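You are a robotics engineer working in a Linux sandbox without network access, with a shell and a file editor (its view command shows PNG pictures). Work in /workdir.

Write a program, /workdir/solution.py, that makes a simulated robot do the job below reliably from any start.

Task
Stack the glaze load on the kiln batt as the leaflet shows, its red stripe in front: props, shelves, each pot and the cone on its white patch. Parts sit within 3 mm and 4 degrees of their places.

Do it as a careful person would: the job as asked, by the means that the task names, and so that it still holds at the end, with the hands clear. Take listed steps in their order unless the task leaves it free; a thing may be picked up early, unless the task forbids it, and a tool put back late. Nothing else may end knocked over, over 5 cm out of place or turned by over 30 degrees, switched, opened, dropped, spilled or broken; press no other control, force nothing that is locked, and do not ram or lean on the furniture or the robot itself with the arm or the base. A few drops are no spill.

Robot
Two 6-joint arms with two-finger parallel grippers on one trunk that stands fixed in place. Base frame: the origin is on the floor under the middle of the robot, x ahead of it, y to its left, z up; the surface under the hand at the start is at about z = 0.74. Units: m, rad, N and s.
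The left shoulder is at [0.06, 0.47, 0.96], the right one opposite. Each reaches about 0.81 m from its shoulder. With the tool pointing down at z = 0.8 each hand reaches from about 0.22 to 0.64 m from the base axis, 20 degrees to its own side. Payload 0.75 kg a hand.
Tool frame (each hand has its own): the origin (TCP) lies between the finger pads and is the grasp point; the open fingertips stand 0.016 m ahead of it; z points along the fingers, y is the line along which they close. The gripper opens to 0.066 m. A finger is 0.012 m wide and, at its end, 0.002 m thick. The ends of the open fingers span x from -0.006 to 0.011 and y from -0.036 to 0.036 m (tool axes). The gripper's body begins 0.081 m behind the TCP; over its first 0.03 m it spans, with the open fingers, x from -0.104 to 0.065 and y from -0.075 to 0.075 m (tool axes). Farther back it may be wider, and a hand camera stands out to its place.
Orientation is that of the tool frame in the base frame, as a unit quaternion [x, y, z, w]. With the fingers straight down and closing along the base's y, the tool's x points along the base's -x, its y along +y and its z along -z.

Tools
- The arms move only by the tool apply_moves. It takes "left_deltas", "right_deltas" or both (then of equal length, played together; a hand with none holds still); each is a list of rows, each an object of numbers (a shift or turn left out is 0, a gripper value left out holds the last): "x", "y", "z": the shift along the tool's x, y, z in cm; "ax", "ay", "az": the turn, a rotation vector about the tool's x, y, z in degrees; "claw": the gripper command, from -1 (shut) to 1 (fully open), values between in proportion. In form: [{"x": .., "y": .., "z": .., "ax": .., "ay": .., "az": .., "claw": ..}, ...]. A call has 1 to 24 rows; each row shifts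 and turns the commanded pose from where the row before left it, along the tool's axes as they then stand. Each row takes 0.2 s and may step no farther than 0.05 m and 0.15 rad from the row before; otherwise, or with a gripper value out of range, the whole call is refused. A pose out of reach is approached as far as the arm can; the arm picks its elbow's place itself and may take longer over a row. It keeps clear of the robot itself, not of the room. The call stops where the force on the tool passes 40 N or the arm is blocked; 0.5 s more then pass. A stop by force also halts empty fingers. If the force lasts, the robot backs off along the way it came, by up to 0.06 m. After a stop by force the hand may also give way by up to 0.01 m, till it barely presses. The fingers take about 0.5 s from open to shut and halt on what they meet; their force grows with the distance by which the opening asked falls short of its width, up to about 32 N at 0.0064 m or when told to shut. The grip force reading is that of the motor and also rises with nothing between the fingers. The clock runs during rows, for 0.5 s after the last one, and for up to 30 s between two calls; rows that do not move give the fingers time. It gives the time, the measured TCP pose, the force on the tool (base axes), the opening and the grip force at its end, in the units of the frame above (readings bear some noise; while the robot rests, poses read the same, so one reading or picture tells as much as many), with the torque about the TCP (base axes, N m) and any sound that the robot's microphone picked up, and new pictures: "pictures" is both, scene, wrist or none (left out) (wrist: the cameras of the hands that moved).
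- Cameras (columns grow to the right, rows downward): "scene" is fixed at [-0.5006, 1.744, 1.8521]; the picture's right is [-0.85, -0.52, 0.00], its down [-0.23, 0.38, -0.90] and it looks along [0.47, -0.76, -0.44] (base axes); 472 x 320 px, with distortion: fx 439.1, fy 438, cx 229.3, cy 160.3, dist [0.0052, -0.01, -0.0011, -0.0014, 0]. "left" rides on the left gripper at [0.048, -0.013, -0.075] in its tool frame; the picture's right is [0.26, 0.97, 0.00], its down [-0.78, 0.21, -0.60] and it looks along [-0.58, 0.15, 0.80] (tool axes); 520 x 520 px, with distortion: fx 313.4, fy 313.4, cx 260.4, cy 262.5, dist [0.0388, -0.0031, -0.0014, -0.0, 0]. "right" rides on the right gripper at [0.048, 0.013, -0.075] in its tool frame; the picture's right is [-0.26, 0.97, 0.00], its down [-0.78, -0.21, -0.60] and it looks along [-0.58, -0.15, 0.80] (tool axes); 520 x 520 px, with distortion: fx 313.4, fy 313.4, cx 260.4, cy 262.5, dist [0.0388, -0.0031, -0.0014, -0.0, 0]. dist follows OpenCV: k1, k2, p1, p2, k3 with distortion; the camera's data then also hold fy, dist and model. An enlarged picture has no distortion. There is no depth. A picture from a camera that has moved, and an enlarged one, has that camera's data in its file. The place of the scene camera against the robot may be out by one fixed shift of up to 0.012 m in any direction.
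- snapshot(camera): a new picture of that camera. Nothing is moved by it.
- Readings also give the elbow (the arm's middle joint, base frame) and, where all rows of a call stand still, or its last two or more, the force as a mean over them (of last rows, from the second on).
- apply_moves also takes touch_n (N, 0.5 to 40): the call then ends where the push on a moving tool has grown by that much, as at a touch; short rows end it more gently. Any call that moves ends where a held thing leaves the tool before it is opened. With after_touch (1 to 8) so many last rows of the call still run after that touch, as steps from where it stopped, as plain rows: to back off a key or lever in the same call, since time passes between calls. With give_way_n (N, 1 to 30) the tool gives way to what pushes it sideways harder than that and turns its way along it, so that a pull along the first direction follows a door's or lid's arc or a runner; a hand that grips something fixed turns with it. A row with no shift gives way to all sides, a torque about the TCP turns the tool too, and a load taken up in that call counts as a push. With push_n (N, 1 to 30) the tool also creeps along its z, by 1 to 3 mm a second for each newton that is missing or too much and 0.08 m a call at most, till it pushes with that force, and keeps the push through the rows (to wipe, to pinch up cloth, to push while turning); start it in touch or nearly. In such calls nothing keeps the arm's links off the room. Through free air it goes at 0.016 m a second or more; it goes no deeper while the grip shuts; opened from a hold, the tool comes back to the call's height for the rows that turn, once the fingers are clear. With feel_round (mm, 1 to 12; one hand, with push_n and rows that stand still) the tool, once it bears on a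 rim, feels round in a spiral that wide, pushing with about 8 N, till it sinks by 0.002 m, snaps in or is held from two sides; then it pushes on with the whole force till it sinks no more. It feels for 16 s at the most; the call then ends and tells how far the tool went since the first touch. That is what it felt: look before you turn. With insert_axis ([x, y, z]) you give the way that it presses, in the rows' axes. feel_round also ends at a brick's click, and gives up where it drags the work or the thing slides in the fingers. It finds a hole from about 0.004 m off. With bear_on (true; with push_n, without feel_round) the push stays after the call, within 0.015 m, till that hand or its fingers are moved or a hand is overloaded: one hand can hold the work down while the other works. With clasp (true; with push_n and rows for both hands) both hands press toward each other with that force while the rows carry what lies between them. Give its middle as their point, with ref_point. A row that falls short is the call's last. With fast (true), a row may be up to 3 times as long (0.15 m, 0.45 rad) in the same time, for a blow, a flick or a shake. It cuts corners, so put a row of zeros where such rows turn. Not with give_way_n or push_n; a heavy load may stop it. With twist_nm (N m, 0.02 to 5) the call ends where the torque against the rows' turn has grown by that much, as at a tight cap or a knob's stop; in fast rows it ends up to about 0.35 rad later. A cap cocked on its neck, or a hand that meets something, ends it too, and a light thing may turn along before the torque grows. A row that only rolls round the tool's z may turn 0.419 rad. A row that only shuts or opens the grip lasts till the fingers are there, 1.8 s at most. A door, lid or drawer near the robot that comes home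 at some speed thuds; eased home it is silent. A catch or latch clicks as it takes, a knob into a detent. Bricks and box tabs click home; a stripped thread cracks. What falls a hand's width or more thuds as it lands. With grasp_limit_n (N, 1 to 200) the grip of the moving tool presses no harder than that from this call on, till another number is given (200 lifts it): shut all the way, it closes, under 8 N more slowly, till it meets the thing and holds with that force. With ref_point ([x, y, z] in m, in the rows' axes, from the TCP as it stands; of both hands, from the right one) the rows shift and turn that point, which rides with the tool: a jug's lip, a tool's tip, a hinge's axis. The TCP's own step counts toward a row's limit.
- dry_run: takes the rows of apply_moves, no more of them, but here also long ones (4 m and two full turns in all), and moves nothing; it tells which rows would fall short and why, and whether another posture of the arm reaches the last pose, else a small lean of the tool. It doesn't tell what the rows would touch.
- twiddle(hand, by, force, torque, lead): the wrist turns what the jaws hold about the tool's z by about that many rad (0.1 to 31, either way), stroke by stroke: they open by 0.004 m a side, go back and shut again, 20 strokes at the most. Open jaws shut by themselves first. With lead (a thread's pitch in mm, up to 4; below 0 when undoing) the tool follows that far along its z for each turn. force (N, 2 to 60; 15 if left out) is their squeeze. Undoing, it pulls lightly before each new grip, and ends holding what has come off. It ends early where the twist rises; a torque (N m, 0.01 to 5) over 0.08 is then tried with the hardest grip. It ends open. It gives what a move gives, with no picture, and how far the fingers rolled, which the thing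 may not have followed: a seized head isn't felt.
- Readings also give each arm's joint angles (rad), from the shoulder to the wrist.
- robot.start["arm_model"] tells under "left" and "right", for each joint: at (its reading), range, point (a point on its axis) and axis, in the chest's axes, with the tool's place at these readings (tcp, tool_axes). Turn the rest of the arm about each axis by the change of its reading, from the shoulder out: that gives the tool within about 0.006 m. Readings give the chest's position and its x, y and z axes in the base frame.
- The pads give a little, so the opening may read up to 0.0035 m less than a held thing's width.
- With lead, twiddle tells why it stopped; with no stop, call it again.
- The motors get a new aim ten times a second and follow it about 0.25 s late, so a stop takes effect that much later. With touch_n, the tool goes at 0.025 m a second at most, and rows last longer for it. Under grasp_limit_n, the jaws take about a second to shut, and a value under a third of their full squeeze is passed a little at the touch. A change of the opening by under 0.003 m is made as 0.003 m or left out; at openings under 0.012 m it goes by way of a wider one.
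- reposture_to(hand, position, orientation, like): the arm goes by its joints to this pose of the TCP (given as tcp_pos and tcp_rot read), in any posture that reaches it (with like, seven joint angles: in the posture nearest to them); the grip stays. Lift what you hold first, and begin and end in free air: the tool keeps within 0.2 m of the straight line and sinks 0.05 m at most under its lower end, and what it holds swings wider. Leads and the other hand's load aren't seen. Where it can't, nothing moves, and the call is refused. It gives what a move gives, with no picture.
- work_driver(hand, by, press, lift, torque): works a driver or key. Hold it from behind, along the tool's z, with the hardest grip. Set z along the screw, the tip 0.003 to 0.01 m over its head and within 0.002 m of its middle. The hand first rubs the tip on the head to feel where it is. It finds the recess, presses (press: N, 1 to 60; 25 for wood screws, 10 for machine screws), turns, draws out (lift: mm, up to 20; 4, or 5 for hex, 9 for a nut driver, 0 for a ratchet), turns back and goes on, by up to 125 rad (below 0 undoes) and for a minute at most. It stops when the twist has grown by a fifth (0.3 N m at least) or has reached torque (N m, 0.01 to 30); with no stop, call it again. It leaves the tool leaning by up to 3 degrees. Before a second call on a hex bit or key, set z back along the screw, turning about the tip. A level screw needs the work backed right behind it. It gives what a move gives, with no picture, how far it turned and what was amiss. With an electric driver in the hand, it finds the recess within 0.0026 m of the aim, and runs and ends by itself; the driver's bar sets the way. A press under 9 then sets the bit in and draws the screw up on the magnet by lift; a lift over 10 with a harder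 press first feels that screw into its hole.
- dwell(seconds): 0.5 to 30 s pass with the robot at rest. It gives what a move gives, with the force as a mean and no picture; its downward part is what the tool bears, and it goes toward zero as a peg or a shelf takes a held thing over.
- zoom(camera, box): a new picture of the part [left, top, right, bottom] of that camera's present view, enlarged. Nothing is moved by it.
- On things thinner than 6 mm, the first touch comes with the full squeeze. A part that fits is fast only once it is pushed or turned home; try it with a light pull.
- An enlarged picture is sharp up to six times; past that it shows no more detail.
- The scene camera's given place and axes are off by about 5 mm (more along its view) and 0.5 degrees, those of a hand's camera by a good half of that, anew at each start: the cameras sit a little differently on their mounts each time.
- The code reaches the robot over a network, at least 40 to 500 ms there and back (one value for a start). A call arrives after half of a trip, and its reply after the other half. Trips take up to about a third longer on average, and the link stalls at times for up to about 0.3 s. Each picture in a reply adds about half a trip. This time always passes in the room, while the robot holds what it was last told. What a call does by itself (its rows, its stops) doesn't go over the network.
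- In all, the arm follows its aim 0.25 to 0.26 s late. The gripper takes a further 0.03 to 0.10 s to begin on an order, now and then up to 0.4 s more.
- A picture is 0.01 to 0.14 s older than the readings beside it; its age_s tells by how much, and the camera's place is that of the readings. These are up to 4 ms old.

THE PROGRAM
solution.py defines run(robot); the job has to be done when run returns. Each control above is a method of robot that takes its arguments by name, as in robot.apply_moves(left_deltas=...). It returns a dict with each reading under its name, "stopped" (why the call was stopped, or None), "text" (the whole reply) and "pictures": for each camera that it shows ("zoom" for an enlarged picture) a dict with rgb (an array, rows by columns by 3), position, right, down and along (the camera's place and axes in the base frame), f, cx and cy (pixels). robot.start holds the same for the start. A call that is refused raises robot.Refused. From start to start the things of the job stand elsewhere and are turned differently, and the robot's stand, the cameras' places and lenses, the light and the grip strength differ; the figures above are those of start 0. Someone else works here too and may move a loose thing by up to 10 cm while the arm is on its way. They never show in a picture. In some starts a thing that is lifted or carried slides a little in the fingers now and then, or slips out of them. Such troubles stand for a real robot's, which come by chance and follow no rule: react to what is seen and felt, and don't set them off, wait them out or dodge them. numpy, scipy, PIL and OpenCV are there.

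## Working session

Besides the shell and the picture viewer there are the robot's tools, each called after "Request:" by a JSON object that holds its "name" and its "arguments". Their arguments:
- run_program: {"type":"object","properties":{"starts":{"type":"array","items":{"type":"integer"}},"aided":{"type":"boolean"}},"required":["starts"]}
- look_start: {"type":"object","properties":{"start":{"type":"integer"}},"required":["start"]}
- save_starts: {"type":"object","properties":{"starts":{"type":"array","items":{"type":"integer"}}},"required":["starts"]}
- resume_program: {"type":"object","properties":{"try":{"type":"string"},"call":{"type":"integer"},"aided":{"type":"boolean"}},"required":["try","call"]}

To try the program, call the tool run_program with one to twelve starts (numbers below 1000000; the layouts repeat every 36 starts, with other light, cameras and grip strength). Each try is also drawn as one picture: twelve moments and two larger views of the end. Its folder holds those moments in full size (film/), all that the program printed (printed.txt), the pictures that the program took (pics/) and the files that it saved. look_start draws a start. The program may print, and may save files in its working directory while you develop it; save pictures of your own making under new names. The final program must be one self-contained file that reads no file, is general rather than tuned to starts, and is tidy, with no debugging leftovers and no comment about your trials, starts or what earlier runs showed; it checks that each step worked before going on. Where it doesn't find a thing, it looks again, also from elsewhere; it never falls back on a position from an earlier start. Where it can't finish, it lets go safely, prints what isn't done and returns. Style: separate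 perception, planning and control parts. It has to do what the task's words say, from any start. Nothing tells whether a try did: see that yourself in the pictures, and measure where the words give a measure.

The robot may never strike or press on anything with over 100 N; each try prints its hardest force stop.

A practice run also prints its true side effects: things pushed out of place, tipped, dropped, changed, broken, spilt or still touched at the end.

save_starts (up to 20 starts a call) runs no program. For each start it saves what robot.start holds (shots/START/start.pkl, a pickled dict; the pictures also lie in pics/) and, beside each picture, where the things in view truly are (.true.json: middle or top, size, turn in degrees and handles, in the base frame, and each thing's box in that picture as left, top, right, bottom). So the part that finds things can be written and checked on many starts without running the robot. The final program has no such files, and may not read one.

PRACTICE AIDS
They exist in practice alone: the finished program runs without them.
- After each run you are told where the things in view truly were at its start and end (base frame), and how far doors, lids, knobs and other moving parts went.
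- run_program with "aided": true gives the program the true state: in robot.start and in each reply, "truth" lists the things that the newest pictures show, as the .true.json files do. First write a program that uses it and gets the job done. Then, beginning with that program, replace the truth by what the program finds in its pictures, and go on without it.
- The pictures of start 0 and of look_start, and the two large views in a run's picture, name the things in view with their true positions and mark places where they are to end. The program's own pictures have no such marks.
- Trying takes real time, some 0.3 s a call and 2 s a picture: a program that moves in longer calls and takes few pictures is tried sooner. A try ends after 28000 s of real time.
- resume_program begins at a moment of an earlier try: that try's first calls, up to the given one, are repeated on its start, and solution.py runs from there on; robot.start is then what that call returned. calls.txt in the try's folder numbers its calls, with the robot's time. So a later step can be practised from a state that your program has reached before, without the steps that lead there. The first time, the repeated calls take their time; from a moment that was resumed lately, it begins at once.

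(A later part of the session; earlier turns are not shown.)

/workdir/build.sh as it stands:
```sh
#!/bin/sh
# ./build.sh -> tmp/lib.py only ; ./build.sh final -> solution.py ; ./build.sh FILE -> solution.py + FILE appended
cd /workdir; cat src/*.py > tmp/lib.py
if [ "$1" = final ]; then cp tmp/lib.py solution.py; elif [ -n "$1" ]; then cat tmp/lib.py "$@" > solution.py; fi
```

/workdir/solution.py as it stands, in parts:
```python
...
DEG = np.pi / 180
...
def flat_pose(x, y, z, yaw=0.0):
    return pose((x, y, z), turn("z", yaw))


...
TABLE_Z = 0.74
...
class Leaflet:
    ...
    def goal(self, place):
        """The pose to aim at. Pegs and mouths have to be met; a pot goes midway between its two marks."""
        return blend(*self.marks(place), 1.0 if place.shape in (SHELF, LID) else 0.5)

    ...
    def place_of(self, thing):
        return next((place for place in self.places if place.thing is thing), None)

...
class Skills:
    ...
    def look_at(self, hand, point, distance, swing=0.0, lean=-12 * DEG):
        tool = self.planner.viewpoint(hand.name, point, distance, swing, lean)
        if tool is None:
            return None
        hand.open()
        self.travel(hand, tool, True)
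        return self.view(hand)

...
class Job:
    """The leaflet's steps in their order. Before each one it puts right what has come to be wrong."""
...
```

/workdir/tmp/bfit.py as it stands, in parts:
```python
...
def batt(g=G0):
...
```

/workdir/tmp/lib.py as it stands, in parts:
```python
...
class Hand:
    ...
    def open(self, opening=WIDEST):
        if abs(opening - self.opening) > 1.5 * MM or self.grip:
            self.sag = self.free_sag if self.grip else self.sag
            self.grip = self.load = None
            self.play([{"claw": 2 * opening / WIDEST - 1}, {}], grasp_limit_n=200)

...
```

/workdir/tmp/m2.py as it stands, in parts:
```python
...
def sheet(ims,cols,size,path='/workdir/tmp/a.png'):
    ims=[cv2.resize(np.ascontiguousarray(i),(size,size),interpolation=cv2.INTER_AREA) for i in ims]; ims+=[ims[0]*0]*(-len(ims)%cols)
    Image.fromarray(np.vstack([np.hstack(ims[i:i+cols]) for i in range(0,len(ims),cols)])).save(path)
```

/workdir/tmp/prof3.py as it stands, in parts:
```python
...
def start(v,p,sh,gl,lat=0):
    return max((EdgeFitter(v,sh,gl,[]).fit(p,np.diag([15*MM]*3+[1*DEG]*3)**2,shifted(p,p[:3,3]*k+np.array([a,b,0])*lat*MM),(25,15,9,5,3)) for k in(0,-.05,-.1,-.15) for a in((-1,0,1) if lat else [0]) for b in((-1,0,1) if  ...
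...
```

Request:
{"name": "run_program", "arguments": {"starts": [400,401,402,403,404,405]}}

```text
start 400: the program ran to its end; ended at 1384 s after 554 calls; force stops 0; side effects: none; picture: runs/024_start400/film.png
truly, at the start (base frame, m): kiln batt with a red stripe middle [0.505, -0.05, 0.763], turned -90.0 degrees; kiln prop middle [0.462, 0.356, 0.772], turned -116.0 degrees; kiln prop middle [0.455, 0.22, 0.784], turned -90.0 degrees; kiln prop middle [0.455, 0.16, 0.784], turned -90.0 degrees; kiln prop middle [0.468, 0.104, 0.784], turned 12.0 degrees; half shelf middle [0.625, 0.19, 0.757], turned -90.0 degrees; half shelf middle [0.535, 0.19, 0.757], turned -90.0 degrees; pink tea cup middle [0.436, -0.29, 0.774], turned 127.0 degrees; green tea cup middle [0.483, -0.194, 0.774], turned -6.0 degrees; blue bud vase middle [0.547, -0.452, 0.775], turned -21.0 degrees; yellow bud vase middle [0.696, -0.383, 0.787], turned 45.0 degrees; purple ink pot middle [0.547, -0.21, 0.769], turned -90.0 degrees; ink pot lid middle [0.545, -0.295, 0.765], turned -90.0 degrees; witness cone middle [0.472, -0.453, 0.772], turned 48.0 degrees; ware board middle [0.575, -0.05, 0.746], turned -90.0 degrees
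truly, at the end (base frame, m): kiln batt with a red stripe middle [0.305, -0.001, 0.751], turned -89.0 degrees; kiln prop middle [0.273, -0.075, 0.786], turned 139.0 degrees; kiln prop middle [0.269, 0.072, 0.786], turned -114.0 degrees; kiln prop middle [0.341, -0.074, 0.786], turned -95.0 degrees; kiln prop middle [0.337, 0.074, 0.786], turned -17.0 degrees; half shelf middle [0.272, -0.001, 0.815], turned -89.0 degrees; half shelf middle [0.338, -0.001, 0.815], turned -89.0 degrees; pink tea cup middle [0.337, 0.001, 0.776], turned 109.0 degrees; green tea cup middle [0.27, -0.002, 0.776], turned 58.0 degrees; blue bud vase middle [0.338, 0.03, 0.855], turned -29.0 degrees; yellow bud vase middle [0.338, -0.032, 0.855], turned 90.0 degrees; purple ink pot middle [0.271, 0.03, 0.837], turned -115.0 degrees; ink pot lid middle [0.272, 0.03, 0.86], turned -54.0 degrees; witness cone middle [0.271, -0.032, 0.849], turned -90.0 degrees; carton leaflet middle [0.62, 0.686, 0.873], turned 180.0 degrees
The load is stacked.

start 401: the program ran to its end; ended at 1364 s after 602 calls; force stops 0; side effects: none; picture: runs/024_start401/film.png
truly, at the start (base frame, m): kiln batt with a red stripe middle [0.56, 0.052, 0.763], turned -91.0 degrees; kiln prop middle [0.519, 0.372, 0.784], turned 26.0 degrees; kiln prop middle [0.517, 0.324, 0.784], turned -91.0 degrees; kiln prop middle [0.516, 0.264, 0.784], turned -91.0 degrees; kiln prop middle [0.514, 0.204, 0.784], turned -91.0 degrees; half shelf middle [0.686, 0.289, 0.757], turned -91.0 degrees; half shelf middle [0.596, 0.292, 0.757], turned -91.0 degrees; pink tea cup middle [0.439, -0.148, 0.762], turned 120.0 degrees; green tea cup middle [0.443, -0.068, 0.762], turned -86.0 degrees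; blue bud vase middle [0.434, -0.32, 0.775], turned 33.0 degrees; yellow bud vase middle [0.745, -0.209, 0.787], turned 113.0 degrees; purple ink pot middle [0.598, -0.109, 0.769], turned -91.0 degrees; ink pot lid middle [0.594, -0.193, 0.765], turned -91.0 degrees; witness cone middle [0.493, -0.266, 0.781], turned -88.0 degrees
truly, at the end (base frame, m): kiln batt with a red stripe middle [0.305, 0.009, 0.751], turned -90.0 degrees; kiln prop middle [0.271, -0.065, 0.786], turned -18.0 degrees; kiln prop middle [0.271, 0.083, 0.786], turned -111.0 degrees; kiln prop middle [0.34, -0.065, 0.786], turned -137.0 degrees; kiln prop middle [0.34, 0.082, 0.786], turned -104.0 degrees; half shelf middle [0.271, 0.008, 0.815], turned -90.0 degrees; half shelf middle [0.34, 0.008, 0.815], turned -90.0 degrees; pink tea cup middle [0.339, 0.009, 0.776], turned 97.0 degrees; green tea cup middle [0.27, 0.01, 0.776], turned -139.0 degrees; blue bud vase middle [0.34, 0.04, 0.855], turned 69.0 degrees; yellow bud vase middle [0.341, -0.021, 0.855], turned -92.0 degrees; purple ink pot middle [0.271, 0.039, 0.837], turned -96.0 degrees; ink pot lid middle [0.271, 0.039, 0.86], turned -65.0 degrees; witness cone middle [0.272, -0.023, 0.849], turned -89.0 degrees
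The load is stacked.

start 402: the program ran to its end; ended at 1174 s after 540 calls; force stops 0; side effects: none; picture: runs/024_start402/film.png
truly, at the start (base frame, m): kiln batt with a red stripe middle [0.446, 0.021, 0.763], turned -13.0 degrees; kiln prop middle [0.415, 0.434, 0.754], turned -3.0 degrees; kiln prop middle [0.405, 0.27, 0.784], turned -90.0 degrees; kiln prop middle [0.405, 0.21, 0.784], turned -90.0 degrees; kiln prop middle [0.405, 0.15, 0.784], turned -90.0 degrees; half shelf middle [0.596, 0.227, 0.757], turned -81.0 degrees; half shelf middle [0.485, 0.24, 0.757], turned -90.0 degrees; pink tea cup middle [0.347, -0.232, 0.767], turned 58.0 degrees; green tea cup middle [0.374, -0.147, 0.774], turned -85.0 degrees; blue bud vase middle [0.438, -0.425, 0.775], turned 131.0 degrees; yellow bud vase middle [0.522, -0.462, 0.761], turned -6.0 degrees; purple ink pot middle [0.496, -0.112, 0.769], turned -3.0 degrees; ink pot lid middle [0.454, -0.229, 0.765], turned -144.0 degrees; witness cone middle [0.425, -0.311, 0.781], turned 103.0 degrees; ware board middle [0.525, 0.0, 0.746], turned -90.0 degrees
truly, at the end (base frame, m): kiln batt with a red stripe middle [0.282, 0.018, 0.751], turned -90.0 degrees; kiln prop middle [0.248, -0.056, 0.786], turned -12.0 degrees; kiln prop middle [0.248, 0.092, 0.786], turned -115.0 degrees; kiln prop middle [0.316, -0.056, 0.786], turned -105.0 degrees; kiln prop middle [0.316, 0.092, 0.786], turned -107.0 degrees; half shelf middle [0.248, 0.018, 0.815], turned 90.0 degrees; half shelf middle [0.317, 0.017, 0.815], turned -90.0 degrees; pink tea cup middle [0.316, 0.019, 0.776], turned 55.0 degrees; green tea cup middle [0.247, 0.019, 0.776], turned -118.0 degrees;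 blue bud vase middle [0.317, 0.05, 0.855], turned -115.0 degrees; yellow bud vase middle [0.317, -0.012, 0.855], turned 170.0 degrees; purple ink pot middle [0.249, 0.049, 0.837], turned -116.0 degrees; ink pot lid middle [0.249, 0.049, 0.86], turned 179.0 degrees; witness cone middle [0.248, -0.014, 0.849], turned -90.0 degrees; carton leaflet middle [0.57, 0.736, 0.873], turned 180.0 degrees
The load is stacked.

start 403: the program ran to its end; ended at 1172 s after 466 calls; force stops 0; side effects: none; picture: runs/024_start403/film.png
truly, at the start (base frame, m): kiln batt with a red stripe middle [0.505, 0.15, 0.763], turned -90.0 degrees; kiln prop middle [0.455, 0.48, 0.784], turned -90.0 degrees; kiln prop middle [0.473, 0.407, 0.784], turned -133.0 degrees; kiln prop middle [0.455, 0.36, 0.784], turned -90.0 degrees; kiln prop middle [0.47, 0.307, 0.784], turned 134.0 degrees; half shelf middle [0.625, 0.39, 0.757], turned -90.0 degrees; half shelf middle [0.535, 0.39, 0.757], turned -90.0 degrees; pink tea cup middle [0.426, -0.072, 0.774], turned 0.0 degrees; green tea cup middle [0.356, 0.007, 0.762], turned -107.0 degrees; blue bud vase middle [0.541, -0.217, 0.787], turned 99.0 degrees; yellow bud vase middle [0.375, -0.188, 0.775], turned 132.0 degrees; purple ink pot middle [0.528, -0.009, 0.769], turned -116.0 degrees; ink pot lid middle [0.545, -0.095, 0.765], turned -90.0 degrees; witness cone middle [0.46, -0.175, 0.781], turned -90.0 degrees; ware board middle [0.575, 0.15, 0.746], turned -90.0 degrees
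truly, at the end (base frame, m): kiln batt with a red stripe middle [0.314, 0.005, 0.751], turned -90.0 degrees; kiln prop middle [0.28, -0.069, 0.786], turned -171.0 degrees; kiln prop middle [0.28, 0.079, 0.786], turned 175.0 degrees; kiln prop middle [0.348, -0.069, 0.786], turned 169.0 degrees; kiln prop middle [0.349, 0.079, 0.786], turned 105.0 degrees; half shelf middle [0.28, 0.004, 0.815], turned -90.0 degrees; half shelf middle [0.349, 0.004, 0.815], turned -90.0 degrees; pink tea cup middle [0.348, 0.006, 0.776], turned -36.0 degrees; green tea cup middle [0.28, 0.005, 0.776], turned -118.0 degrees; blue bud vase middle [0.349, 0.037, 0.855], turned 122.0 degrees; yellow bud vase middle [0.349, -0.025, 0.855], turned 160.0 degrees; purple ink pot middle [0.281, 0.036, 0.837], turned -100.0 degrees; ink pot lid middle [0.281, 0.036, 0.86], turned -31.0 degrees; witness cone middle [0.281, -0.026, 0.849], turned -89.0 degrees
The load is stacked.

start 404: the program ran to its end; ended at 1415 s after 659 calls; force stops 0; side effects: none; picture: runs/024_start404/film.png
truly, at the start (base frame, m): kiln batt with a red stripe middle [0.505, 0.05, 0.763], turned -90.0 degrees; kiln prop middle [0.462, 0.451, 0.772], turned 105.0 degrees; kiln prop middle [0.452, 0.33, 0.784], turned 58.0 degrees; kiln prop middle [0.455, 0.26, 0.784], turned -90.0 degrees; kiln prop middle [0.465, 0.201, 0.784], turned -45.0 degrees; half shelf middle [0.625, 0.29, 0.757], turned -90.0 degrees; half shelf middle [0.535, 0.29, 0.757], turned -90.0 degrees; pink tea cup middle [0.389, 0.058, 0.762], turned 31.0 degrees; green tea cup middle [0.369, -0.083, 0.764], turned 77.0 degrees; blue bud vase middle [0.361, -0.251, 0.775], turned 45.0 degrees; yellow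 bud vase middle [0.548, -0.414, 0.761], turned 151.0 degrees; purple ink pot middle [0.547, -0.11, 0.769], turned -90.0 degrees; ink pot lid middle [0.704, -0.195, 0.765], turned 24.0 degrees; witness cone middle [0.449, -0.321, 0.781], turned -44.0 degrees; ware board middle [0.575, 0.05, 0.746], turned -90.0 degrees
truly, at the end (base frame, m): kiln batt with a red stripe middle [0.309, -0.004, 0.751], turned -88.0 degrees; kiln prop middle [0.278, -0.079, 0.786], turned 6.0 degrees; kiln prop middle [0.273, 0.069, 0.786], turned 8.0 degrees; kiln prop middle [0.346, -0.077, 0.786], turned -111.0 degrees; kiln prop middle [0.341, 0.071, 0.786], turned -66.0 degrees; half shelf middle [0.275, -0.004, 0.815], turned -88.0 degrees; half shelf middle [0.343, -0.004, 0.815], turned -88.0 degrees; pink tea cup middle [0.343, -0.002, 0.776], turned 89.0 degrees; green tea cup middle [0.274, -0.005, 0.776], turned 95.0 degrees; blue bud vase middle [0.342, 0.028, 0.855], turned 66.0 degrees; yellow bud vase middle [0.345, -0.034, 0.855], turned 54.0 degrees; purple ink pot middle [0.274, 0.026, 0.837], turned -68.0 degrees; ink pot lid middle [0.274, 0.026, 0.86], turned 100.0 degrees; witness cone middle [0.276, -0.036, 0.849], turned -88.0 degrees
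The load is stacked.

start 405: the program ran to its end; ended at 1640 s after 630 calls; force stops 0; side effects: none; picture: runs/024_start405/film.png
truly, at the start (base frame, m): kiln batt with a red stripe middle [0.51, 0.154, 0.763], turned -90.0 degrees; kiln prop middle [0.447, 0.57, 0.754], turned -175.0 degrees; kiln prop middle [0.459, 0.424, 0.784], turned -90.0 degrees; kiln prop middle [0.459, 0.364, 0.784], turned -90.0 degrees; kiln prop middle [0.459, 0.304, 0.784], turned -90.0 degrees; half shelf middle [0.684, 0.399, 0.757], turned 98.0 degrees; half shelf middle [0.539, 0.394, 0.757], turned -90.0 degrees; pink tea cup middle [0.362, -0.006, 0.762], turned 68.0 degrees; green tea cup middle [0.373, 0.083, 0.762], turned -67.0 degrees; blue bud vase middle [0.507, -0.205, 0.787], turned 16.0 degrees; yellow bud vase middle [0.577, -0.251, 0.775], turned -159.0 degrees; purple ink pot middle [0.552, -0.006, 0.769], turned -90.0 degrees; ink pot lid middle [0.55, -0.091, 0.765], turned -90.0 degrees; witness cone middle [0.471, -0.271, 0.769], turned 168.0 degrees; ware board middle [0.58, 0.154, 0.746], turned -90.0 degrees
truly, at the end (base frame, m): kiln batt with a red stripe middle [0.307, -0.011, 0.751], turned -91.0 degrees; kiln prop middle [0.273, -0.086, 0.786], turned -155.0 degrees; kiln prop middle [0.274, 0.062, 0.786], turned -151.0 degrees; kiln prop middle [0.341, -0.085, 0.786], turned -147.0 degrees; kiln prop middle [0.342, 0.063, 0.786], turned -122.0 degrees; half shelf middle [0.274, -0.012, 0.815], turned 89.0 degrees; half shelf middle [0.341, -0.011, 0.815], turned -91.0 degrees; pink tea cup middle [0.34, -0.012, 0.776], turned 82.0 degrees; green tea cup middle [0.272, -0.012, 0.776], turned -37.0 degrees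; blue bud vase middle [0.342, 0.02, 0.855], turned 52.0 degrees; yellow bud vase middle [0.341, -0.042, 0.855], turned -110.0 degrees; purple ink pot middle [0.274, 0.019, 0.837], turned -76.0 degrees; ink pot lid middle [0.274, 0.019, 0.86], turned -38.0 degrees; witness cone middle [0.274, -0.043, 0.849], turned -90.0 degrees
The load is stacked.
```

```bash
cd /workdir/tmp; cat > chk.py <<'EOF'
import numpy as np,sys
# line: start | batt x y yaw | 4 props | 2 shelves (x y yaw) | pink green blue yellow ink lid | cone x y yaw
T=dict(pink=(34,0),green=(-34,0),blue=(34,31),yellow=(34,-31),ink=(-34,31),lid=(-34,31))
for l in sys.stdin:
    v=list(map(float,l.replace('|',' ').split())); s=int(v[0]); b=np.array(v[1:3]); a=np.radians(v[3]+90); v=v[4:] if 0 else v
    R=np.array([[np.cos(a),np.sin(a)],[-np.sin(a),np.cos(a)]]); f=lambda i:R@(np.array(v[i:i+2])-b); M={}
    for k in range(4): p=f(4+2*k); M[f'prop{k}']=np.hypot(*(abs(p)-(34,74)))
    for k in range(2): p=f(12+3*k); M[f'shelf{k}']=np.hypot(abs(p[0])-34,p[1])
    for k,n in enumerate(T): M[n]=np.hypot(*(f(18+2*k)-T[n]))
    M['cone']=np.hypot(*(f(30)-(-34,-31))); w=max(M,key=M.get)
    yaw=max(abs((v[14]-v[3]+90)%180-90),abs((v[17]-v[3]+90)%180-90),abs((v[32]-v[3]+180)%360-180))
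    print(s,'worst %s %.1f mm'%(w,M[w]),'worst turn %.0f'%yaw,'batt off front %.0f'%(v[3]+90))
EOF
python3 chk.py <<'EOF'
400 305 -1 -89|273 -75 269 72 341 -74 337 74|272 -1 -89 338 -1 -89|337 1 270 -2 338 30 338 -32 271 30 272 30|271 -32 -90
401 305 9 -90|271 -65 271 83 340 -65 340 82|271 8 -90 340 8 -90|339 9 270 10 340 40 341 -21 271 39 271 39|272 -23 -89
402 282 18 -90|248 -56 248 92 316 -56 316 92|248 18 90 317 17 -90|316 19 247 19 317 50 317 -12 249 49 249 49|248 -14 -90
403 314 5 -90|280 -69 280 79 348 -69 349 79|280 4 -90 349 4 -90|348 6 280 5 349 37 349 -25 281 36 281 36|281 -26 -89
404 309 -4 -88|278 -79 273 69 346 -77 341 71|275 -4 -88 343 -4 -88|343 -2 274 -5 342 28 345 -34 274 26 274 26|276 -36 -88
405 307 -11 -91|273 -86 274 62 341 -85 342 63|274 -12 89 341 -11 -91|340 -12 272 -12 342 20 341 -42 274 19 274 19|274 -43 -90
EOF
```

```text
400 worst pink 2.4 mm worst turn 1 batt off front 1
401 worst yellow 2.2 mm worst turn 1 batt off front 0
402 worst shelf1 1.4 mm worst turn 0 batt off front 0
403 worst shelf1 1.4 mm worst turn 1 batt off front 0
404 worst shelf0 1.2 mm worst turn 0 batt off front 2
405 worst cone 2.2 mm worst turn 1 batt off front -1
```

View /workdir/runs/024_start405/film.png

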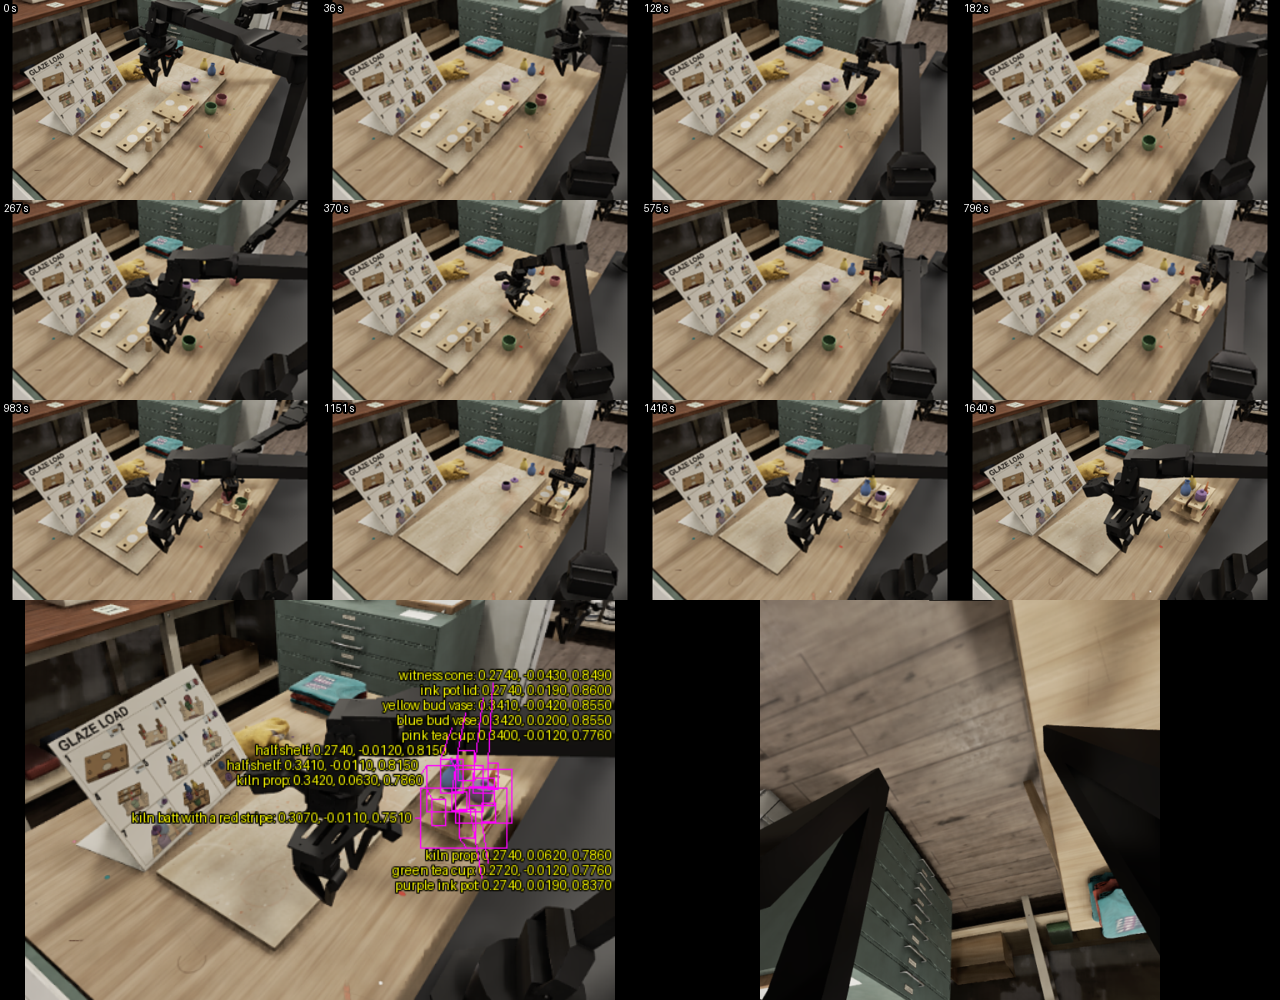

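Request:
{"name": "run_program", "arguments": {"starts": [406,407,408,409,410,411]}}

```text
start 406: the program ran to its end; ended at 1040 s after 465 calls; force stops 0; side effects: none; picture: runs/025_start406/film.png
truly, at the start (base frame, m): kiln batt with a red stripe middle [0.505, -0.05, 0.763], turned -90.0 degrees; kiln prop middle [0.455, 0.28, 0.784], turned -90.0 degrees; kiln prop middle [0.444, 0.215, 0.784], turned -6.0 degrees; kiln prop middle [0.455, 0.16, 0.784], turned -90.0 degrees; kiln prop middle [0.445, 0.081, 0.784], turned -13.0 degrees; half shelf middle [0.625, 0.19, 0.757], turned -90.0 degrees; half shelf middle [0.535, 0.19, 0.757], turned -90.0 degrees; pink tea cup middle [0.445, -0.247, 0.774], turned 25.0 degrees; green tea cup middle [0.375, -0.107, 0.762], turned 28.0 degrees; blue bud vase middle [0.377, -0.366, 0.775], turned -94.0 degrees; yellow bud vase middle [0.392, -0.43, 0.775], turned 89.0 degrees; purple ink pot middle [0.547, -0.21, 0.769], turned -90.0 degrees; ink pot lid middle [0.574, -0.279, 0.765], turned 29.0 degrees; witness cone middle [0.46, -0.375, 0.781], turned -90.0 degrees; ware board middle [0.575, -0.05, 0.746], turned -90.0 degrees
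truly, at the end (base frame, m): kiln batt with a red stripe middle [0.294, 0.011, 0.751], turned -91.0 degrees; kiln prop middle [0.259, -0.063, 0.786], turned -92.0 degrees; kiln prop middle [0.262, 0.085, 0.786], turned -26.0 degrees; kiln prop middle [0.327, -0.064, 0.786], turned -121.0 degrees; kiln prop middle [0.329, 0.084, 0.786], turned -17.0 degrees; half shelf middle [0.261, 0.011, 0.815], turned -91.0 degrees; half shelf middle [0.327, 0.01, 0.815], turned 89.0 degrees; pink tea cup middle [0.328, 0.01, 0.776], turned -13.0 degrees; blue bud vase middle [0.329, 0.042, 0.855], turned 11.0 degrees; yellow bud vase middle [0.327, -0.021, 0.855], turned 160.0 degrees; purple ink pot middle [0.261, 0.042, 0.837], turned -123.0 degrees; ink pot lid middle [0.261, 0.042, 0.86], turned 65.0 degrees; witness cone middle [0.26, -0.02, 0.849], turned -90.0 degrees
The load is stacked.

start 407: the program ran to its end; ended at 1363 s after 558 calls; force stops 0; side effects: none; picture: runs/025_start407/film.png
truly, at the start (base frame, m): kiln batt with a red stripe middle [0.465, 0.154, 0.763], turned -91.0 degrees; kiln prop middle [0.423, 0.528, 0.784], turned 1.0 degrees; kiln prop middle [0.418, 0.424, 0.784], turned -91.0 degrees; kiln prop middle [0.428, 0.364, 0.784], turned 107.0 degrees; kiln prop middle [0.417, 0.304, 0.784], turned -91.0 degrees; half shelf middle [0.588, 0.392, 0.757], turned -91.0 degrees; half shelf middle [0.498, 0.393, 0.757], turned -91.0 degrees; pink tea cup middle [0.387, -0.08, 0.774], turned 59.0 degrees; green tea cup middle [0.352, 0.336, 0.762], turned 25.0 degrees; blue bud vase middle [0.616, -0.307, 0.762], turned -1.0 degrees; yellow bud vase middle [0.671, -0.136, 0.787], turned 60.0 degrees; purple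 ink pot middle [0.505, -0.007, 0.769], turned -91.0 degrees; ink pot lid middle [0.502, -0.092, 0.765], turned -91.0 degrees; witness cone middle [0.398, -0.208, 0.781], turned -79.0 degrees; ware board middle [0.535, 0.153, 0.746], turned -91.0 degrees; glaze load leaflet middle [0.825, 0.445, 0.873], turned -90.0 degrees
truly, at the end (base frame, m): kiln batt with a red stripe middle [0.284, 0.01, 0.751], turned -91.0 degrees; kiln prop middle [0.25, -0.063, 0.786], turned -13.0 degrees; kiln prop middle [0.252, 0.084, 0.786], turned -130.0 degrees; kiln prop middle [0.318, -0.064, 0.786], turned 37.0 degrees; kiln prop middle [0.32, 0.084, 0.786], turned -129.0 degrees; half shelf middle [0.251, 0.01, 0.815], turned -90.0 degrees; half shelf middle [0.319, 0.009, 0.815], turned -91.0 degrees; pink tea cup middle [0.318, 0.009, 0.776], turned 29.0 degrees; blue bud vase middle [0.32, 0.041, 0.855], turned 173.0 degrees; yellow bud vase middle [0.319, -0.021, 0.855], turned 128.0 degrees; purple ink pot middle [0.251, 0.041, 0.837], turned -101.0 degrees; ink pot lid middle [0.252, 0.041, 0.86], turned -20.0 degrees; witness cone middle [0.251, -0.021, 0.849], turned -89.0 degrees
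The load is stacked.

start 408: the program ran to its end; ended at 1370 s after 557 calls; force stops 0; side effects: none; picture: runs/025_start408/film.png
truly, at the start (base frame, m): kiln batt with a red stripe middle [0.505, -0.05, 0.763], turned -90.0 degrees; kiln prop middle [0.455, 0.28, 0.784], turned -90.0 degrees; kiln prop middle [0.455, 0.22, 0.784], turned -90.0 degrees; kiln prop middle [0.474, 0.154, 0.784], turned 7.0 degrees; kiln prop middle [0.455, 0.1, 0.784], turned -90.0 degrees; half shelf middle [0.625, 0.19, 0.757], turned -90.0 degrees; half shelf middle [0.535, 0.19, 0.757], turned -90.0 degrees; pink tea cup middle [0.365, -0.16, 0.762], turned 23.0 degrees; green tea cup middle [0.389, 0.072, 0.762], turned -14.0 degrees; blue bud vase middle [0.684, -0.382, 0.787], turned 131.0 degrees; yellow bud vase middle [0.574, -0.465, 0.775], turned -86.0 degrees; purple ink pot middle [0.542, -0.184, 0.769], turned 169.0 degrees; ink pot lid middle [0.55, -0.277, 0.765], turned 117.0 degrees; witness cone middle [0.453, -0.352, 0.781], turned 160.0 degrees; ware board middle [0.575, -0.05, 0.746], turned -90.0 degrees
truly, at the end (base frame, m): kiln batt with a red stripe middle [0.311, 0.013, 0.751], turned -90.0 degrees; kiln prop middle [0.277, -0.062, 0.786], turned -123.0 degrees; kiln prop middle [0.276, 0.086, 0.786], turned -120.0 degrees; kiln prop middle [0.345, -0.062, 0.786], turned -14.0 degrees; kiln prop middle [0.345, 0.086, 0.786], turned -113.0 degrees; half shelf middle [0.277, 0.011, 0.815], turned -90.0 degrees; half shelf middle [0.346, 0.012, 0.815], turned -90.0 degrees; pink tea cup middle [0.344, 0.013, 0.776], turned 19.0 degrees; green tea cup middle [0.276, 0.012, 0.776], turned -17.0 degrees; blue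 bud vase middle [0.346, 0.043, 0.855], turned -171.0 degrees; yellow bud vase middle [0.346, -0.018, 0.855], turned -9.0 degrees; purple ink pot middle [0.277, 0.042, 0.837], turned 159.0 degrees; ink pot lid middle [0.277, 0.042, 0.86], turned 134.0 degrees; witness cone middle [0.278, -0.019, 0.849], turned -89.0 degrees; carton leaflet middle [0.62, 0.686, 0.873], turned 180.0 degrees
The load is stacked.

start 409: the program ran to its end; ended at 1394 s after 638 calls; force stops 0; side effects: none; picture: runs/025_start409/film.png
truly, at the start (base frame, m): kiln batt with a red stripe middle [0.555, 0.1, 0.763], turned -90.0 degrees; kiln prop middle [0.521, 0.473, 0.784], turned 162.0 degrees; kiln prop middle [0.505, 0.37, 0.784], turned -90.0 degrees; kiln prop middle [0.501, 0.321, 0.784], turned -167.0 degrees; kiln prop middle [0.515, 0.233, 0.784], turned 127.0 degrees; half shelf middle [0.689, 0.345, 0.757], turned -99.0 degrees; half shelf middle [0.585, 0.34, 0.757], turned -90.0 degrees; pink tea cup middle [0.413, 0.14, 0.762], turned 111.0 degrees; green tea cup middle [0.413, -0.053, 0.762], turned 78.0 degrees; blue bud vase middle [0.615, -0.243, 0.787], turned 175.0 degrees; yellow bud vase middle [0.518, -0.364, 0.761], turned -17.0 degrees; purple ink pot middle [0.597, -0.06, 0.769], turned -90.0 degrees; ink pot lid middle [0.595, -0.145, 0.765], turned -90.0 degrees; witness cone middle [0.51, -0.225, 0.781], turned -90.0 degrees
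truly, at the end (base frame, m): kiln batt with a red stripe middle [0.304, -0.008, 0.751], turned -89.0 degrees; kiln prop middle [0.272, -0.083, 0.786], turned 41.0 degrees; kiln prop middle [0.269, 0.065, 0.786], turned -144.0 degrees; kiln prop middle [0.34, -0.081, 0.786], turned -168.0 degrees; kiln prop middle [0.337, 0.067, 0.786], turned 90.0 degrees; half shelf middle [0.271, -0.01, 0.815], turned -89.0 degrees; half shelf middle [0.338, -0.007, 0.815], turned -89.0 degrees; pink tea cup middle [0.338, -0.007, 0.776], turned 115.0 degrees; green tea cup middle [0.269, -0.009, 0.776], turned -15.0 degrees; blue bud vase middle [0.338, 0.025, 0.855], turned -140.0 degrees; yellow bud vase middle [0.339, -0.038, 0.855], turned -95.0 degrees; purple ink pot middle [0.27, 0.021, 0.837], turned -83.0 degrees; ink pot lid middle [0.27, 0.021, 0.86], turned -34.0 degrees; witness cone middle [0.271, -0.04, 0.849], turned -88.0 degrees
The load is stacked.

start 410: the program ran to its end; ended at 1234 s after 529 calls; force stops 0; side effects: none; picture: runs/025_start410/film.png
truly, at the start (base frame, m): kiln batt with a red stripe middle [0.455, 0.05, 0.763], turned -90.0 degrees; kiln prop middle [0.425, 0.404, 0.784], turned 59.0 degrees; kiln prop middle [0.405, 0.32, 0.784], turned -90.0 degrees; kiln prop middle [0.405, 0.26, 0.784], turned -90.0 degrees; kiln prop middle [0.405, 0.2, 0.784], turned -90.0 degrees; half shelf middle [0.575, 0.29, 0.757], turned -90.0 degrees; half shelf middle [0.485, 0.29, 0.757], turned -90.0 degrees; pink tea cup middle [0.332, 0.032, 0.762], turned -93.0 degrees; green tea cup middle [0.305, -0.119, 0.762], turned 119.0 degrees; blue bud vase middle [0.61, -0.202, 0.787], turned -156.0 degrees; yellow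 bud vase middle [0.496, -0.409, 0.761], turned -179.0 degrees; purple ink pot middle [0.515, -0.128, 0.769], turned 16.0 degrees; ink pot lid middle [0.495, -0.195, 0.765], turned -90.0 degrees; witness cone middle [0.413, -0.32, 0.781], turned -85.0 degrees; ware board middle [0.525, 0.05, 0.746], turned -90.0 degrees
truly, at the end (base frame, m): kiln batt with a red stripe middle [0.293, 0.003, 0.751], turned -90.0 degrees; kiln prop middle [0.259, -0.072, 0.786], turned 73.0 degrees; kiln prop middle [0.259, 0.077, 0.786], turned -117.0 degrees; kiln prop middle [0.327, -0.071, 0.786], turned -128.0 degrees; kiln prop middle [0.327, 0.077, 0.786], turned -109.0 degrees; half shelf middle [0.259, 0.002, 0.815], turned -90.0 degrees; half shelf middle [0.327, 0.002, 0.815], turned -90.0 degrees; pink tea cup middle [0.326, 0.003, 0.776], turned -121.0 degrees; green tea cup middle [0.259, 0.002, 0.776], turned 33.0 degrees; blue bud vase middle [0.327, 0.034, 0.855], turned -136.0 degrees; yellow bud vase middle [0.327, -0.028, 0.855], turned 45.0 degrees; purple ink pot middle [0.259, 0.033, 0.837], turned -14.0 degrees; ink pot lid middle [0.259, 0.033, 0.86], turned -111.0 degrees; witness cone middle [0.259, -0.028, 0.849], turned -89.0 degrees; carton leaflet middle [0.57, 0.786, 0.873], turned 180.0 degrees
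The load is stacked.

start 411: the program ran to its end; ended at 1309 s after 583 calls; force stops 0; side effects: none; picture: runs/025_start411/film.png
truly, at the start (base frame, m): kiln batt with a red stripe middle [0.562, 0.01, 0.763], turned -91.0 degrees; kiln prop middle [0.533, 0.361, 0.784], turned -7.0 degrees; kiln prop middle [0.523, 0.302, 0.784], turned 84.0 degrees; kiln prop middle [0.525, 0.237, 0.784], turned -1.0 degrees; kiln prop middle [0.514, 0.161, 0.784], turned -91.0 degrees; half shelf middle [0.686, 0.248, 0.757], turned -91.0 degrees; half shelf middle [0.596, 0.25, 0.757], turned -91.0 degrees; pink tea cup middle [0.418, 0.0, 0.762], turned 178.0 degrees; green tea cup middle [0.44, -0.135, 0.762], turned 154.0 degrees; blue bud vase middle [0.583, -0.357, 0.787], turned 2.0 degrees; yellow bud vase middle [0.462, -0.392, 0.775], turned -100.0 degrees; purple ink pot middle [0.616, -0.15, 0.769], turned -29.0 degrees; ink pot lid middle [0.665, -0.231, 0.765], turned -128.0 degrees; witness cone middle [0.527, -0.303, 0.781], turned 113.0 degrees; ware board middle [0.632, 0.009, 0.746], turned -91.0 degrees
truly, at the end (base frame, m): kiln batt with a red stripe middle [0.312, -0.016, 0.751], turned -90.0 degrees; kiln prop middle [0.277, -0.091, 0.786], turned -100.0 degrees; kiln prop middle [0.278, 0.058, 0.786], turned 40.0 degrees; kiln prop middle [0.345, -0.091, 0.786], turned -40.0 degrees; kiln prop middle [0.346, 0.057, 0.786], turned -128.0 degrees; half shelf middle [0.278, -0.017, 0.815], turned -90.0 degrees; half shelf middle [0.346, -0.018, 0.815], turned -91.0 degrees; pink tea cup middle [0.345, -0.017, 0.776], turned -179.0 degrees; blue bud vase middle [0.346, 0.014, 0.855], turned 42.0 degrees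; yellow bud vase middle [0.345, -0.048, 0.855], turned -28.0 degrees; purple ink pot middle [0.277, 0.015, 0.837], turned -5.0 degrees; ink pot lid middle [0.277, 0.015, 0.86], turned -64.0 degrees; witness cone middle [0.278, -0.048, 0.849], turned -90.0 degrees
The load is stacked.
```

```bash
cd /workdir; md5sum solution.py runs/024_start400/solution.py runs/025_start411/solution.py; cd tmp; sed -i 's/w=max(M,key=M.get)/M={k:x for k,x in M.items() if x==x}; w=max(M,key=M.get)/' chk.py; python3 chk.py <<'EOF'
406 294 11 -91|259 -63 262 85 327 -64 329 84|261 11 -91 327 10 89|328 10 nan nan 329 42 327 -21 261 42 261 42|260 -20 -90
407 284 10 -91|250 -63 252 84 318 -64 320 84|251 10 -90 319 9 -91|318 9 nan nan 320 41 319 -21 251 41 252 41|251 -21 -89
408 311 13 -90|277 -62 276 86 345 -62 345 86|277 11 -90 346 12 -90|344 13 276 12 346 43 346 -18 277 42 277 42|278 -19 -89
409 304 -8 -89|272 -83 269 65 340 -81 337 67|271 -10 -89 338 -7 -89|338 -7 269 -9 338 25 339 -38 270 21 270 21|271 -40 -88
410 293 3 -90|259 -72 259 77 327 -71 327 77|259 2 -90 327 2 -90|326 3 259 2 327 34 327 -28 259 33 259 33|259 -28 -89
411 312 -16 -90|277 -91 278 58 345 -91 346 57|278 -17 -90 346 -18 -91|345 -17 nan nan 346 14 345 -48 277 15 277 15|278 -48 -90
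EOF
for s in 406 407 411; do ls ../runs/025_start$s/pics/*.png | sort -t/ -k5 -n | tail -7 | xargs -n1 basename | tr '\n' ' '; echo; done; cat m2.py | head -20; cat $(ls ../runs/025_start406/pics/*.json | tail -1)
```

```text
823d6c37452e0c82e7bed88f022e8086  solution.py
823d6c37452e0c82e7bed88f022e8086  runs/024_start400/solution.py
823d6c37452e0c82e7bed88f022e8086  runs/025_start411/solution.py
406 worst shelf0 1.2 mm worst turn 1 batt off front -1
407 worst yellow 1.7 mm worst turn 2 batt off front -1
408 worst shelf0 2.0 mm worst turn 1 batt off front 0
409 worst shelf0 1.7 mm worst turn 1 batt off front 1
410 worst prop0 1.0 mm worst turn 1 batt off front 0
411 worst shelf1 2.0 mm worst turn 1 batt off front 0
505_right.png 507_right.png 508_right.png 509_right.png 512_left.png 514_left.png 516_left.png 
606_right.png 607_right.png 608_right.png 609_right.png 611_left.png 613_left.png 614_left.png 
626_right.png 627_right.png 628_right.png 629_right.png 633_left.png 635_left.png 637_left.png 
import pickle,numpy as np,cv2,glob,sys
from PIL import Image
def sheet(ims,cols,size,path='/workdir/tmp/a.png'):
    ims=[cv2.resize(np.ascontiguousarray(i),(size,size),interpolation=cv2.INTER_AREA) for i in ims]; ims+=[ims[0]*0]*(-len(ims)%cols)
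    Image.fromarray(np.vstack([np.hstack(ims[i:i+cols]) for i in range(0,len(ims),cols)])).save(path)
{"position": [0.2406, 0.0207, 1.0484], "right": [0.0783, 0.9958, 0.0479], "down": [0.8648, -0.0918, 0.4938], "along": [0.496, 0.0027, -0.8682], "f": 313.4, "cx": 260.4, "cy": 262.5, "fy": 313.4, "dist": [0.0388, -0.0031, -0.0014, -0.0, 0], "model": "radial", "age_s": 0.104}
```

```bash
cd /workdir/tmp; python3 - <<'EOF'
from m2 import *
import os
ims=[]
for s in (406,407,411):
    F=sorted(glob.glob(f'/workdir/runs/025_start{s}/pics/*.png'),key=lambda f:int(os.path.basename(f).split('_')[0]))[-6:]
    ims+=[np.array(Image.open(f).convert('RGB'))[0:360,80:440] for f in (F[0],F[2],F[3],F[5])]
sheet(ims,4,330)
EOF
for s in 406 407 411; do tail -1 ../runs/025_start$s/calls.txt; done
```

```text
465 1039.8 s apply_moves
558 1362.9 s apply_moves
583 1308.5 s apply_moves
```

View /workdir/tmp/a.png

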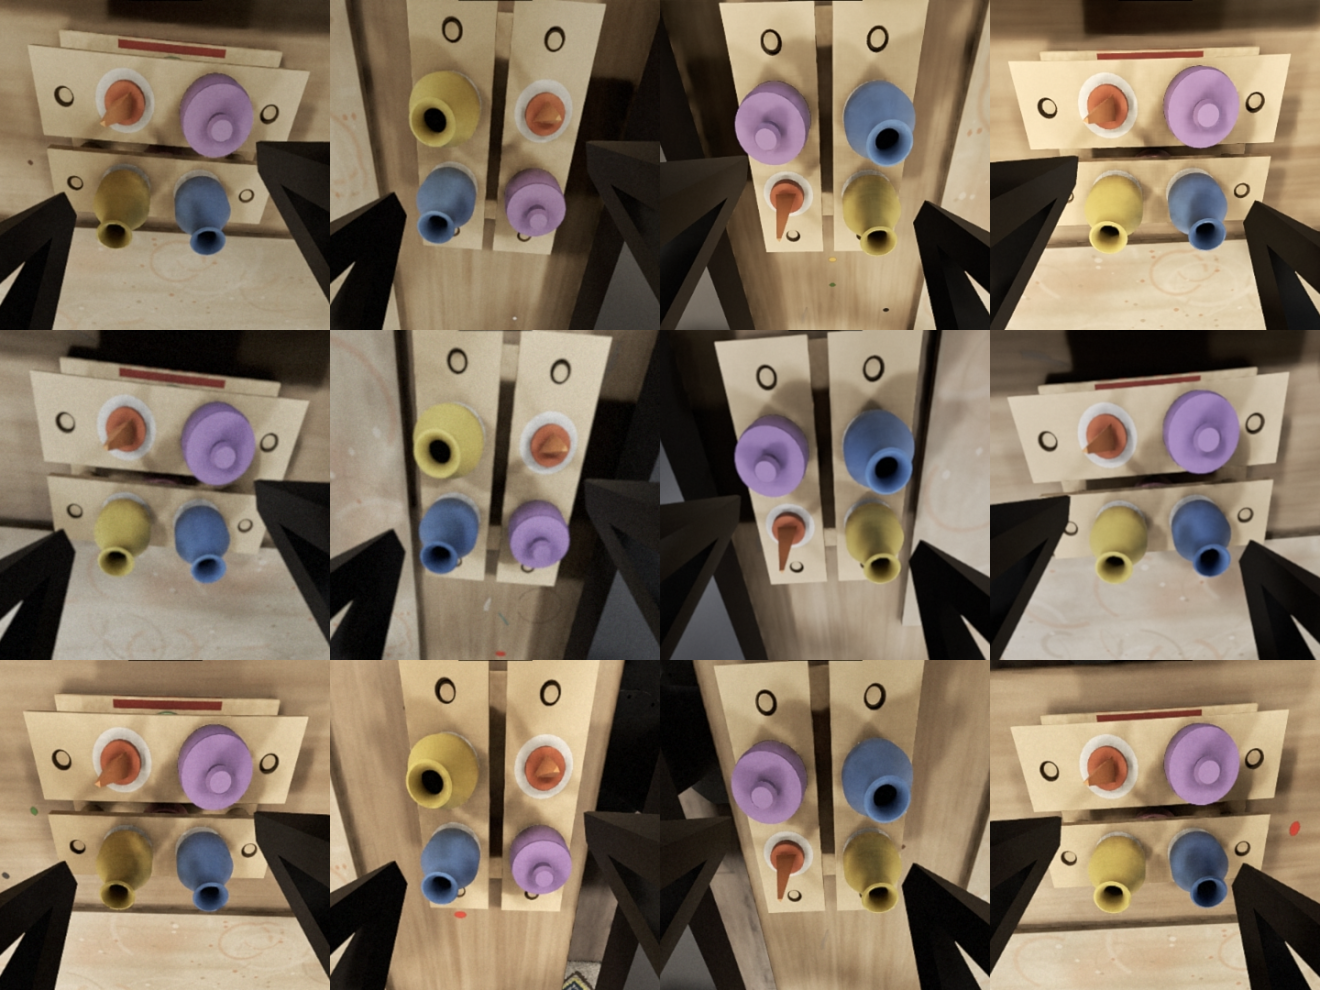

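```bash
cd /workdir; cp solution.py tmp/final_823d.py; cat > tmp/main_probe.py <<'EOF'
def run(robot):
    robot.start.setdefault("arm_model", None)
    job = Job(robot)
    job.batt.pose = flat_pose(0.297, 0.0, TABLE_Z)
    for place in job.places:
        thing = next(t for t in place.stock if not job.leaflet.place_of(t))
        thing.pose, place.thing = job.leaflet.goal(place), thing
    for hand in job.hands.values():
        hand.parked = True
    hand, seen = job.hands["left"], {}
    for swing, lean, distance in ((-10, 65, 0.3), (-25, 55, 0.3), (15, 60, 0.3), (35, 45, 0.32)):
        try:
            job.skills.look_at(hand, np.array([0.265, 0, 0.776]), distance, swing * DEG, lean * DEG)
        except Setback as setback:
            print(setback)
        for t in hand.reply.get("truth") or []:
            seen[t["name"]] = t
        if "green tea cup" in seen:
            break
    for name, t in seen.items():
        if "green" in name or "batt" in name:
            print(name, t["centre"], t["yaw"], t["tilt"])
EOF
sed -i '/setdefault/d' tmp/main_probe.py; ./build.sh tmp/main_probe.py
```

```text
(no output)
```

Request:
{"name": "resume_program", "arguments": {"try": "025_start406", "call": 465, "aided": true}}

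```text
start 406: the program crashed; ended at 1040 s after 0 calls; force stops 0; side effects: none; picture: runs/026_start406/film.png
truly, at the start (base frame, m): kiln batt with a red stripe middle [0.505, -0.05, 0.763], turned -90.0 degrees; kiln prop middle [0.455, 0.28, 0.784], turned -90.0 degrees; kiln prop middle [0.444, 0.215, 0.784], turned -6.0 degrees; kiln prop middle [0.455, 0.16, 0.784], turned -90.0 degrees; kiln prop middle [0.445, 0.081, 0.784], turned -13.0 degrees; half shelf middle [0.625, 0.19, 0.757], turned -90.0 degrees; half shelf middle [0.535, 0.19, 0.757], turned -90.0 degrees; pink tea cup middle [0.445, -0.247, 0.774], turned 25.0 degrees; green tea cup middle [0.375, -0.107, 0.762], turned 28.0 degrees; blue bud vase middle [0.377, -0.366, 0.775], turned -94.0 degrees; yellow bud vase middle [0.392, -0.43, 0.775], turned 89.0 degrees; purple ink pot middle [0.547, -0.21, 0.769], turned -90.0 degrees; ink pot lid middle [0.574, -0.279, 0.765], turned 29.0 degrees; witness cone middle [0.46, -0.375, 0.781], turned -90.0 degrees; ware board middle [0.575, -0.05, 0.746], turned -90.0 degrees
truly, at the end (base frame, m): kiln batt with a red stripe middle [0.294, 0.011, 0.751], turned -91.0 degrees; kiln prop middle [0.259, -0.063, 0.786], turned -92.0 degrees; kiln prop middle [0.262, 0.085, 0.786], turned -26.0 degrees; kiln prop middle [0.327, -0.064, 0.786], turned -121.0 degrees; kiln prop middle [0.329, 0.084, 0.786], turned -17.0 degrees; half shelf middle [0.261, 0.011, 0.815], turned -91.0 degrees; half shelf middle [0.327, 0.01, 0.815], turned 89.0 degrees; green tea cup middle [0.26, 0.012, 0.776], turned -16.0 degrees; blue bud vase middle [0.329, 0.042, 0.855], turned 11.0 degrees; yellow bud vase middle [0.327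, -0.021, 0.855], turned 160.0 degrees; purple ink pot middle [0.261, 0.042, 0.837], turned -123.0 degrees; ink pot lid middle [0.261, 0.042, 0.86], turned 65.0 degrees; witness cone middle [0.26, -0.02, 0.849], turned -90.0 degrees; carton leaflet middle [0.62, 0.686, 0.873], turned 180.0 degrees
Traceback (most recent call last):
  File "solution.py", line 2684, in run
    job = Job(robot)
  File "solution.py", line 2452, in __init__
    self.skills = Skills(robot, self.leaflet.things)
                  ~~~~~~^^^^^^^^^^^^^^^^^^^^^^^^^^^^
  File "solution.py", line 2100, in __init__
    self.belief = Belief(robot.start, things)
                  ~~~~~~^^^^^^^^^^^^^^^^^^^^^
  File "solution.py", line 776, in __init__
    self.arms = {hand: ArmModel(start, hand) for hand in HANDS}
                       ~~~~~~~~^^^^^^^^^^^^^
  File "solution.py", line 709, in __init__
    picture = start["pictures"][hand]
              ~~~~~~~~~~~~~~~~~^^^^^^
KeyError: 'left'
```

```bash
cd /workdir; sed -i 's/^    job = Job(robot)$/    robot.start["pictures"] = {h: robot.snapshot(camera=h)["pictures"][h] for h in HANDS}\n    job = Job(robot)/' tmp/main_probe.py; head -4 tmp/main_probe.py; ./build.sh tmp/main_probe.py
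```

```text
def run(robot):
    robot.start["pictures"] = {h: robot.snapshot(camera=h)["pictures"][h] for h in HANDS}
    job = Job(robot)
    job.batt.pose = flat_pose(0.297, 0.0, TABLE_Z)
```

Request:
{"name": "resume_program", "arguments": {"try": "025_start407", "call": 558, "aided": true}}

```text
start 407: the program ran to its end; ended at 1366 s after 4 calls; force stops 0; side effects: none; picture: runs/027_start407/film.png
truly, at the start (base frame, m): kiln batt with a red stripe middle [0.465, 0.154, 0.763], turned -91.0 degrees; kiln prop middle [0.423, 0.528, 0.784], turned 1.0 degrees; kiln prop middle [0.418, 0.424, 0.784], turned -91.0 degrees; kiln prop middle [0.428, 0.364, 0.784], turned 107.0 degrees; kiln prop middle [0.417, 0.304, 0.784], turned -91.0 degrees; half shelf middle [0.588, 0.392, 0.757], turned -91.0 degrees; half shelf middle [0.498, 0.393, 0.757], turned -91.0 degrees; pink tea cup middle [0.387, -0.08, 0.774], turned 59.0 degrees; green tea cup middle [0.352, 0.336, 0.762], turned 25.0 degrees; blue bud vase middle [0.616, -0.307, 0.762], turned -1.0 degrees; yellow bud vase middle [0.671, -0.136, 0.787], turned 60.0 degrees; purple ink pot middle [0.505, -0.007, 0.769], turned -91.0 degrees; ink pot lid middle [0.502, -0.092, 0.765], turned -91.0 degrees; witness cone middle [0.398, -0.208, 0.781], turned -79.0 degrees; ware board middle [0.535, 0.153, 0.746], turned -91.0 degrees; glaze load leaflet middle [0.825, 0.445, 0.873], turned -90.0 degrees
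truly, at the end (base frame, m): kiln batt with a red stripe middle [0.284, 0.01, 0.751], turned -91.0 degrees; kiln prop middle [0.252, 0.084, 0.786], turned -130.0 degrees; kiln prop middle [0.32, 0.084, 0.786], turned -129.0 degrees; half shelf middle [0.251, 0.01, 0.815], turned -90.0 degrees; half shelf middle [0.319, 0.009, 0.815], turned -91.0 degrees; blue bud vase middle [0.32, 0.041, 0.855], turned 173.0 degrees; yellow bud vase middle [0.319, -0.021, 0.855], turned 128.0 degrees; purple ink pot middle [0.251, 0.041, 0.837], turned -101.0 degrees; ink pot lid middle [0.252, 0.041, 0.86], turned -20.0 degrees; witness cone middle [0.251, -0.021, 0.849], turned -89.0 degrees
kiln batt with a red stripe [0.284, 0.01, 0.751] -91.0 0
green tea cup [0.25, 0.011, 0.776] 49.0 0
```

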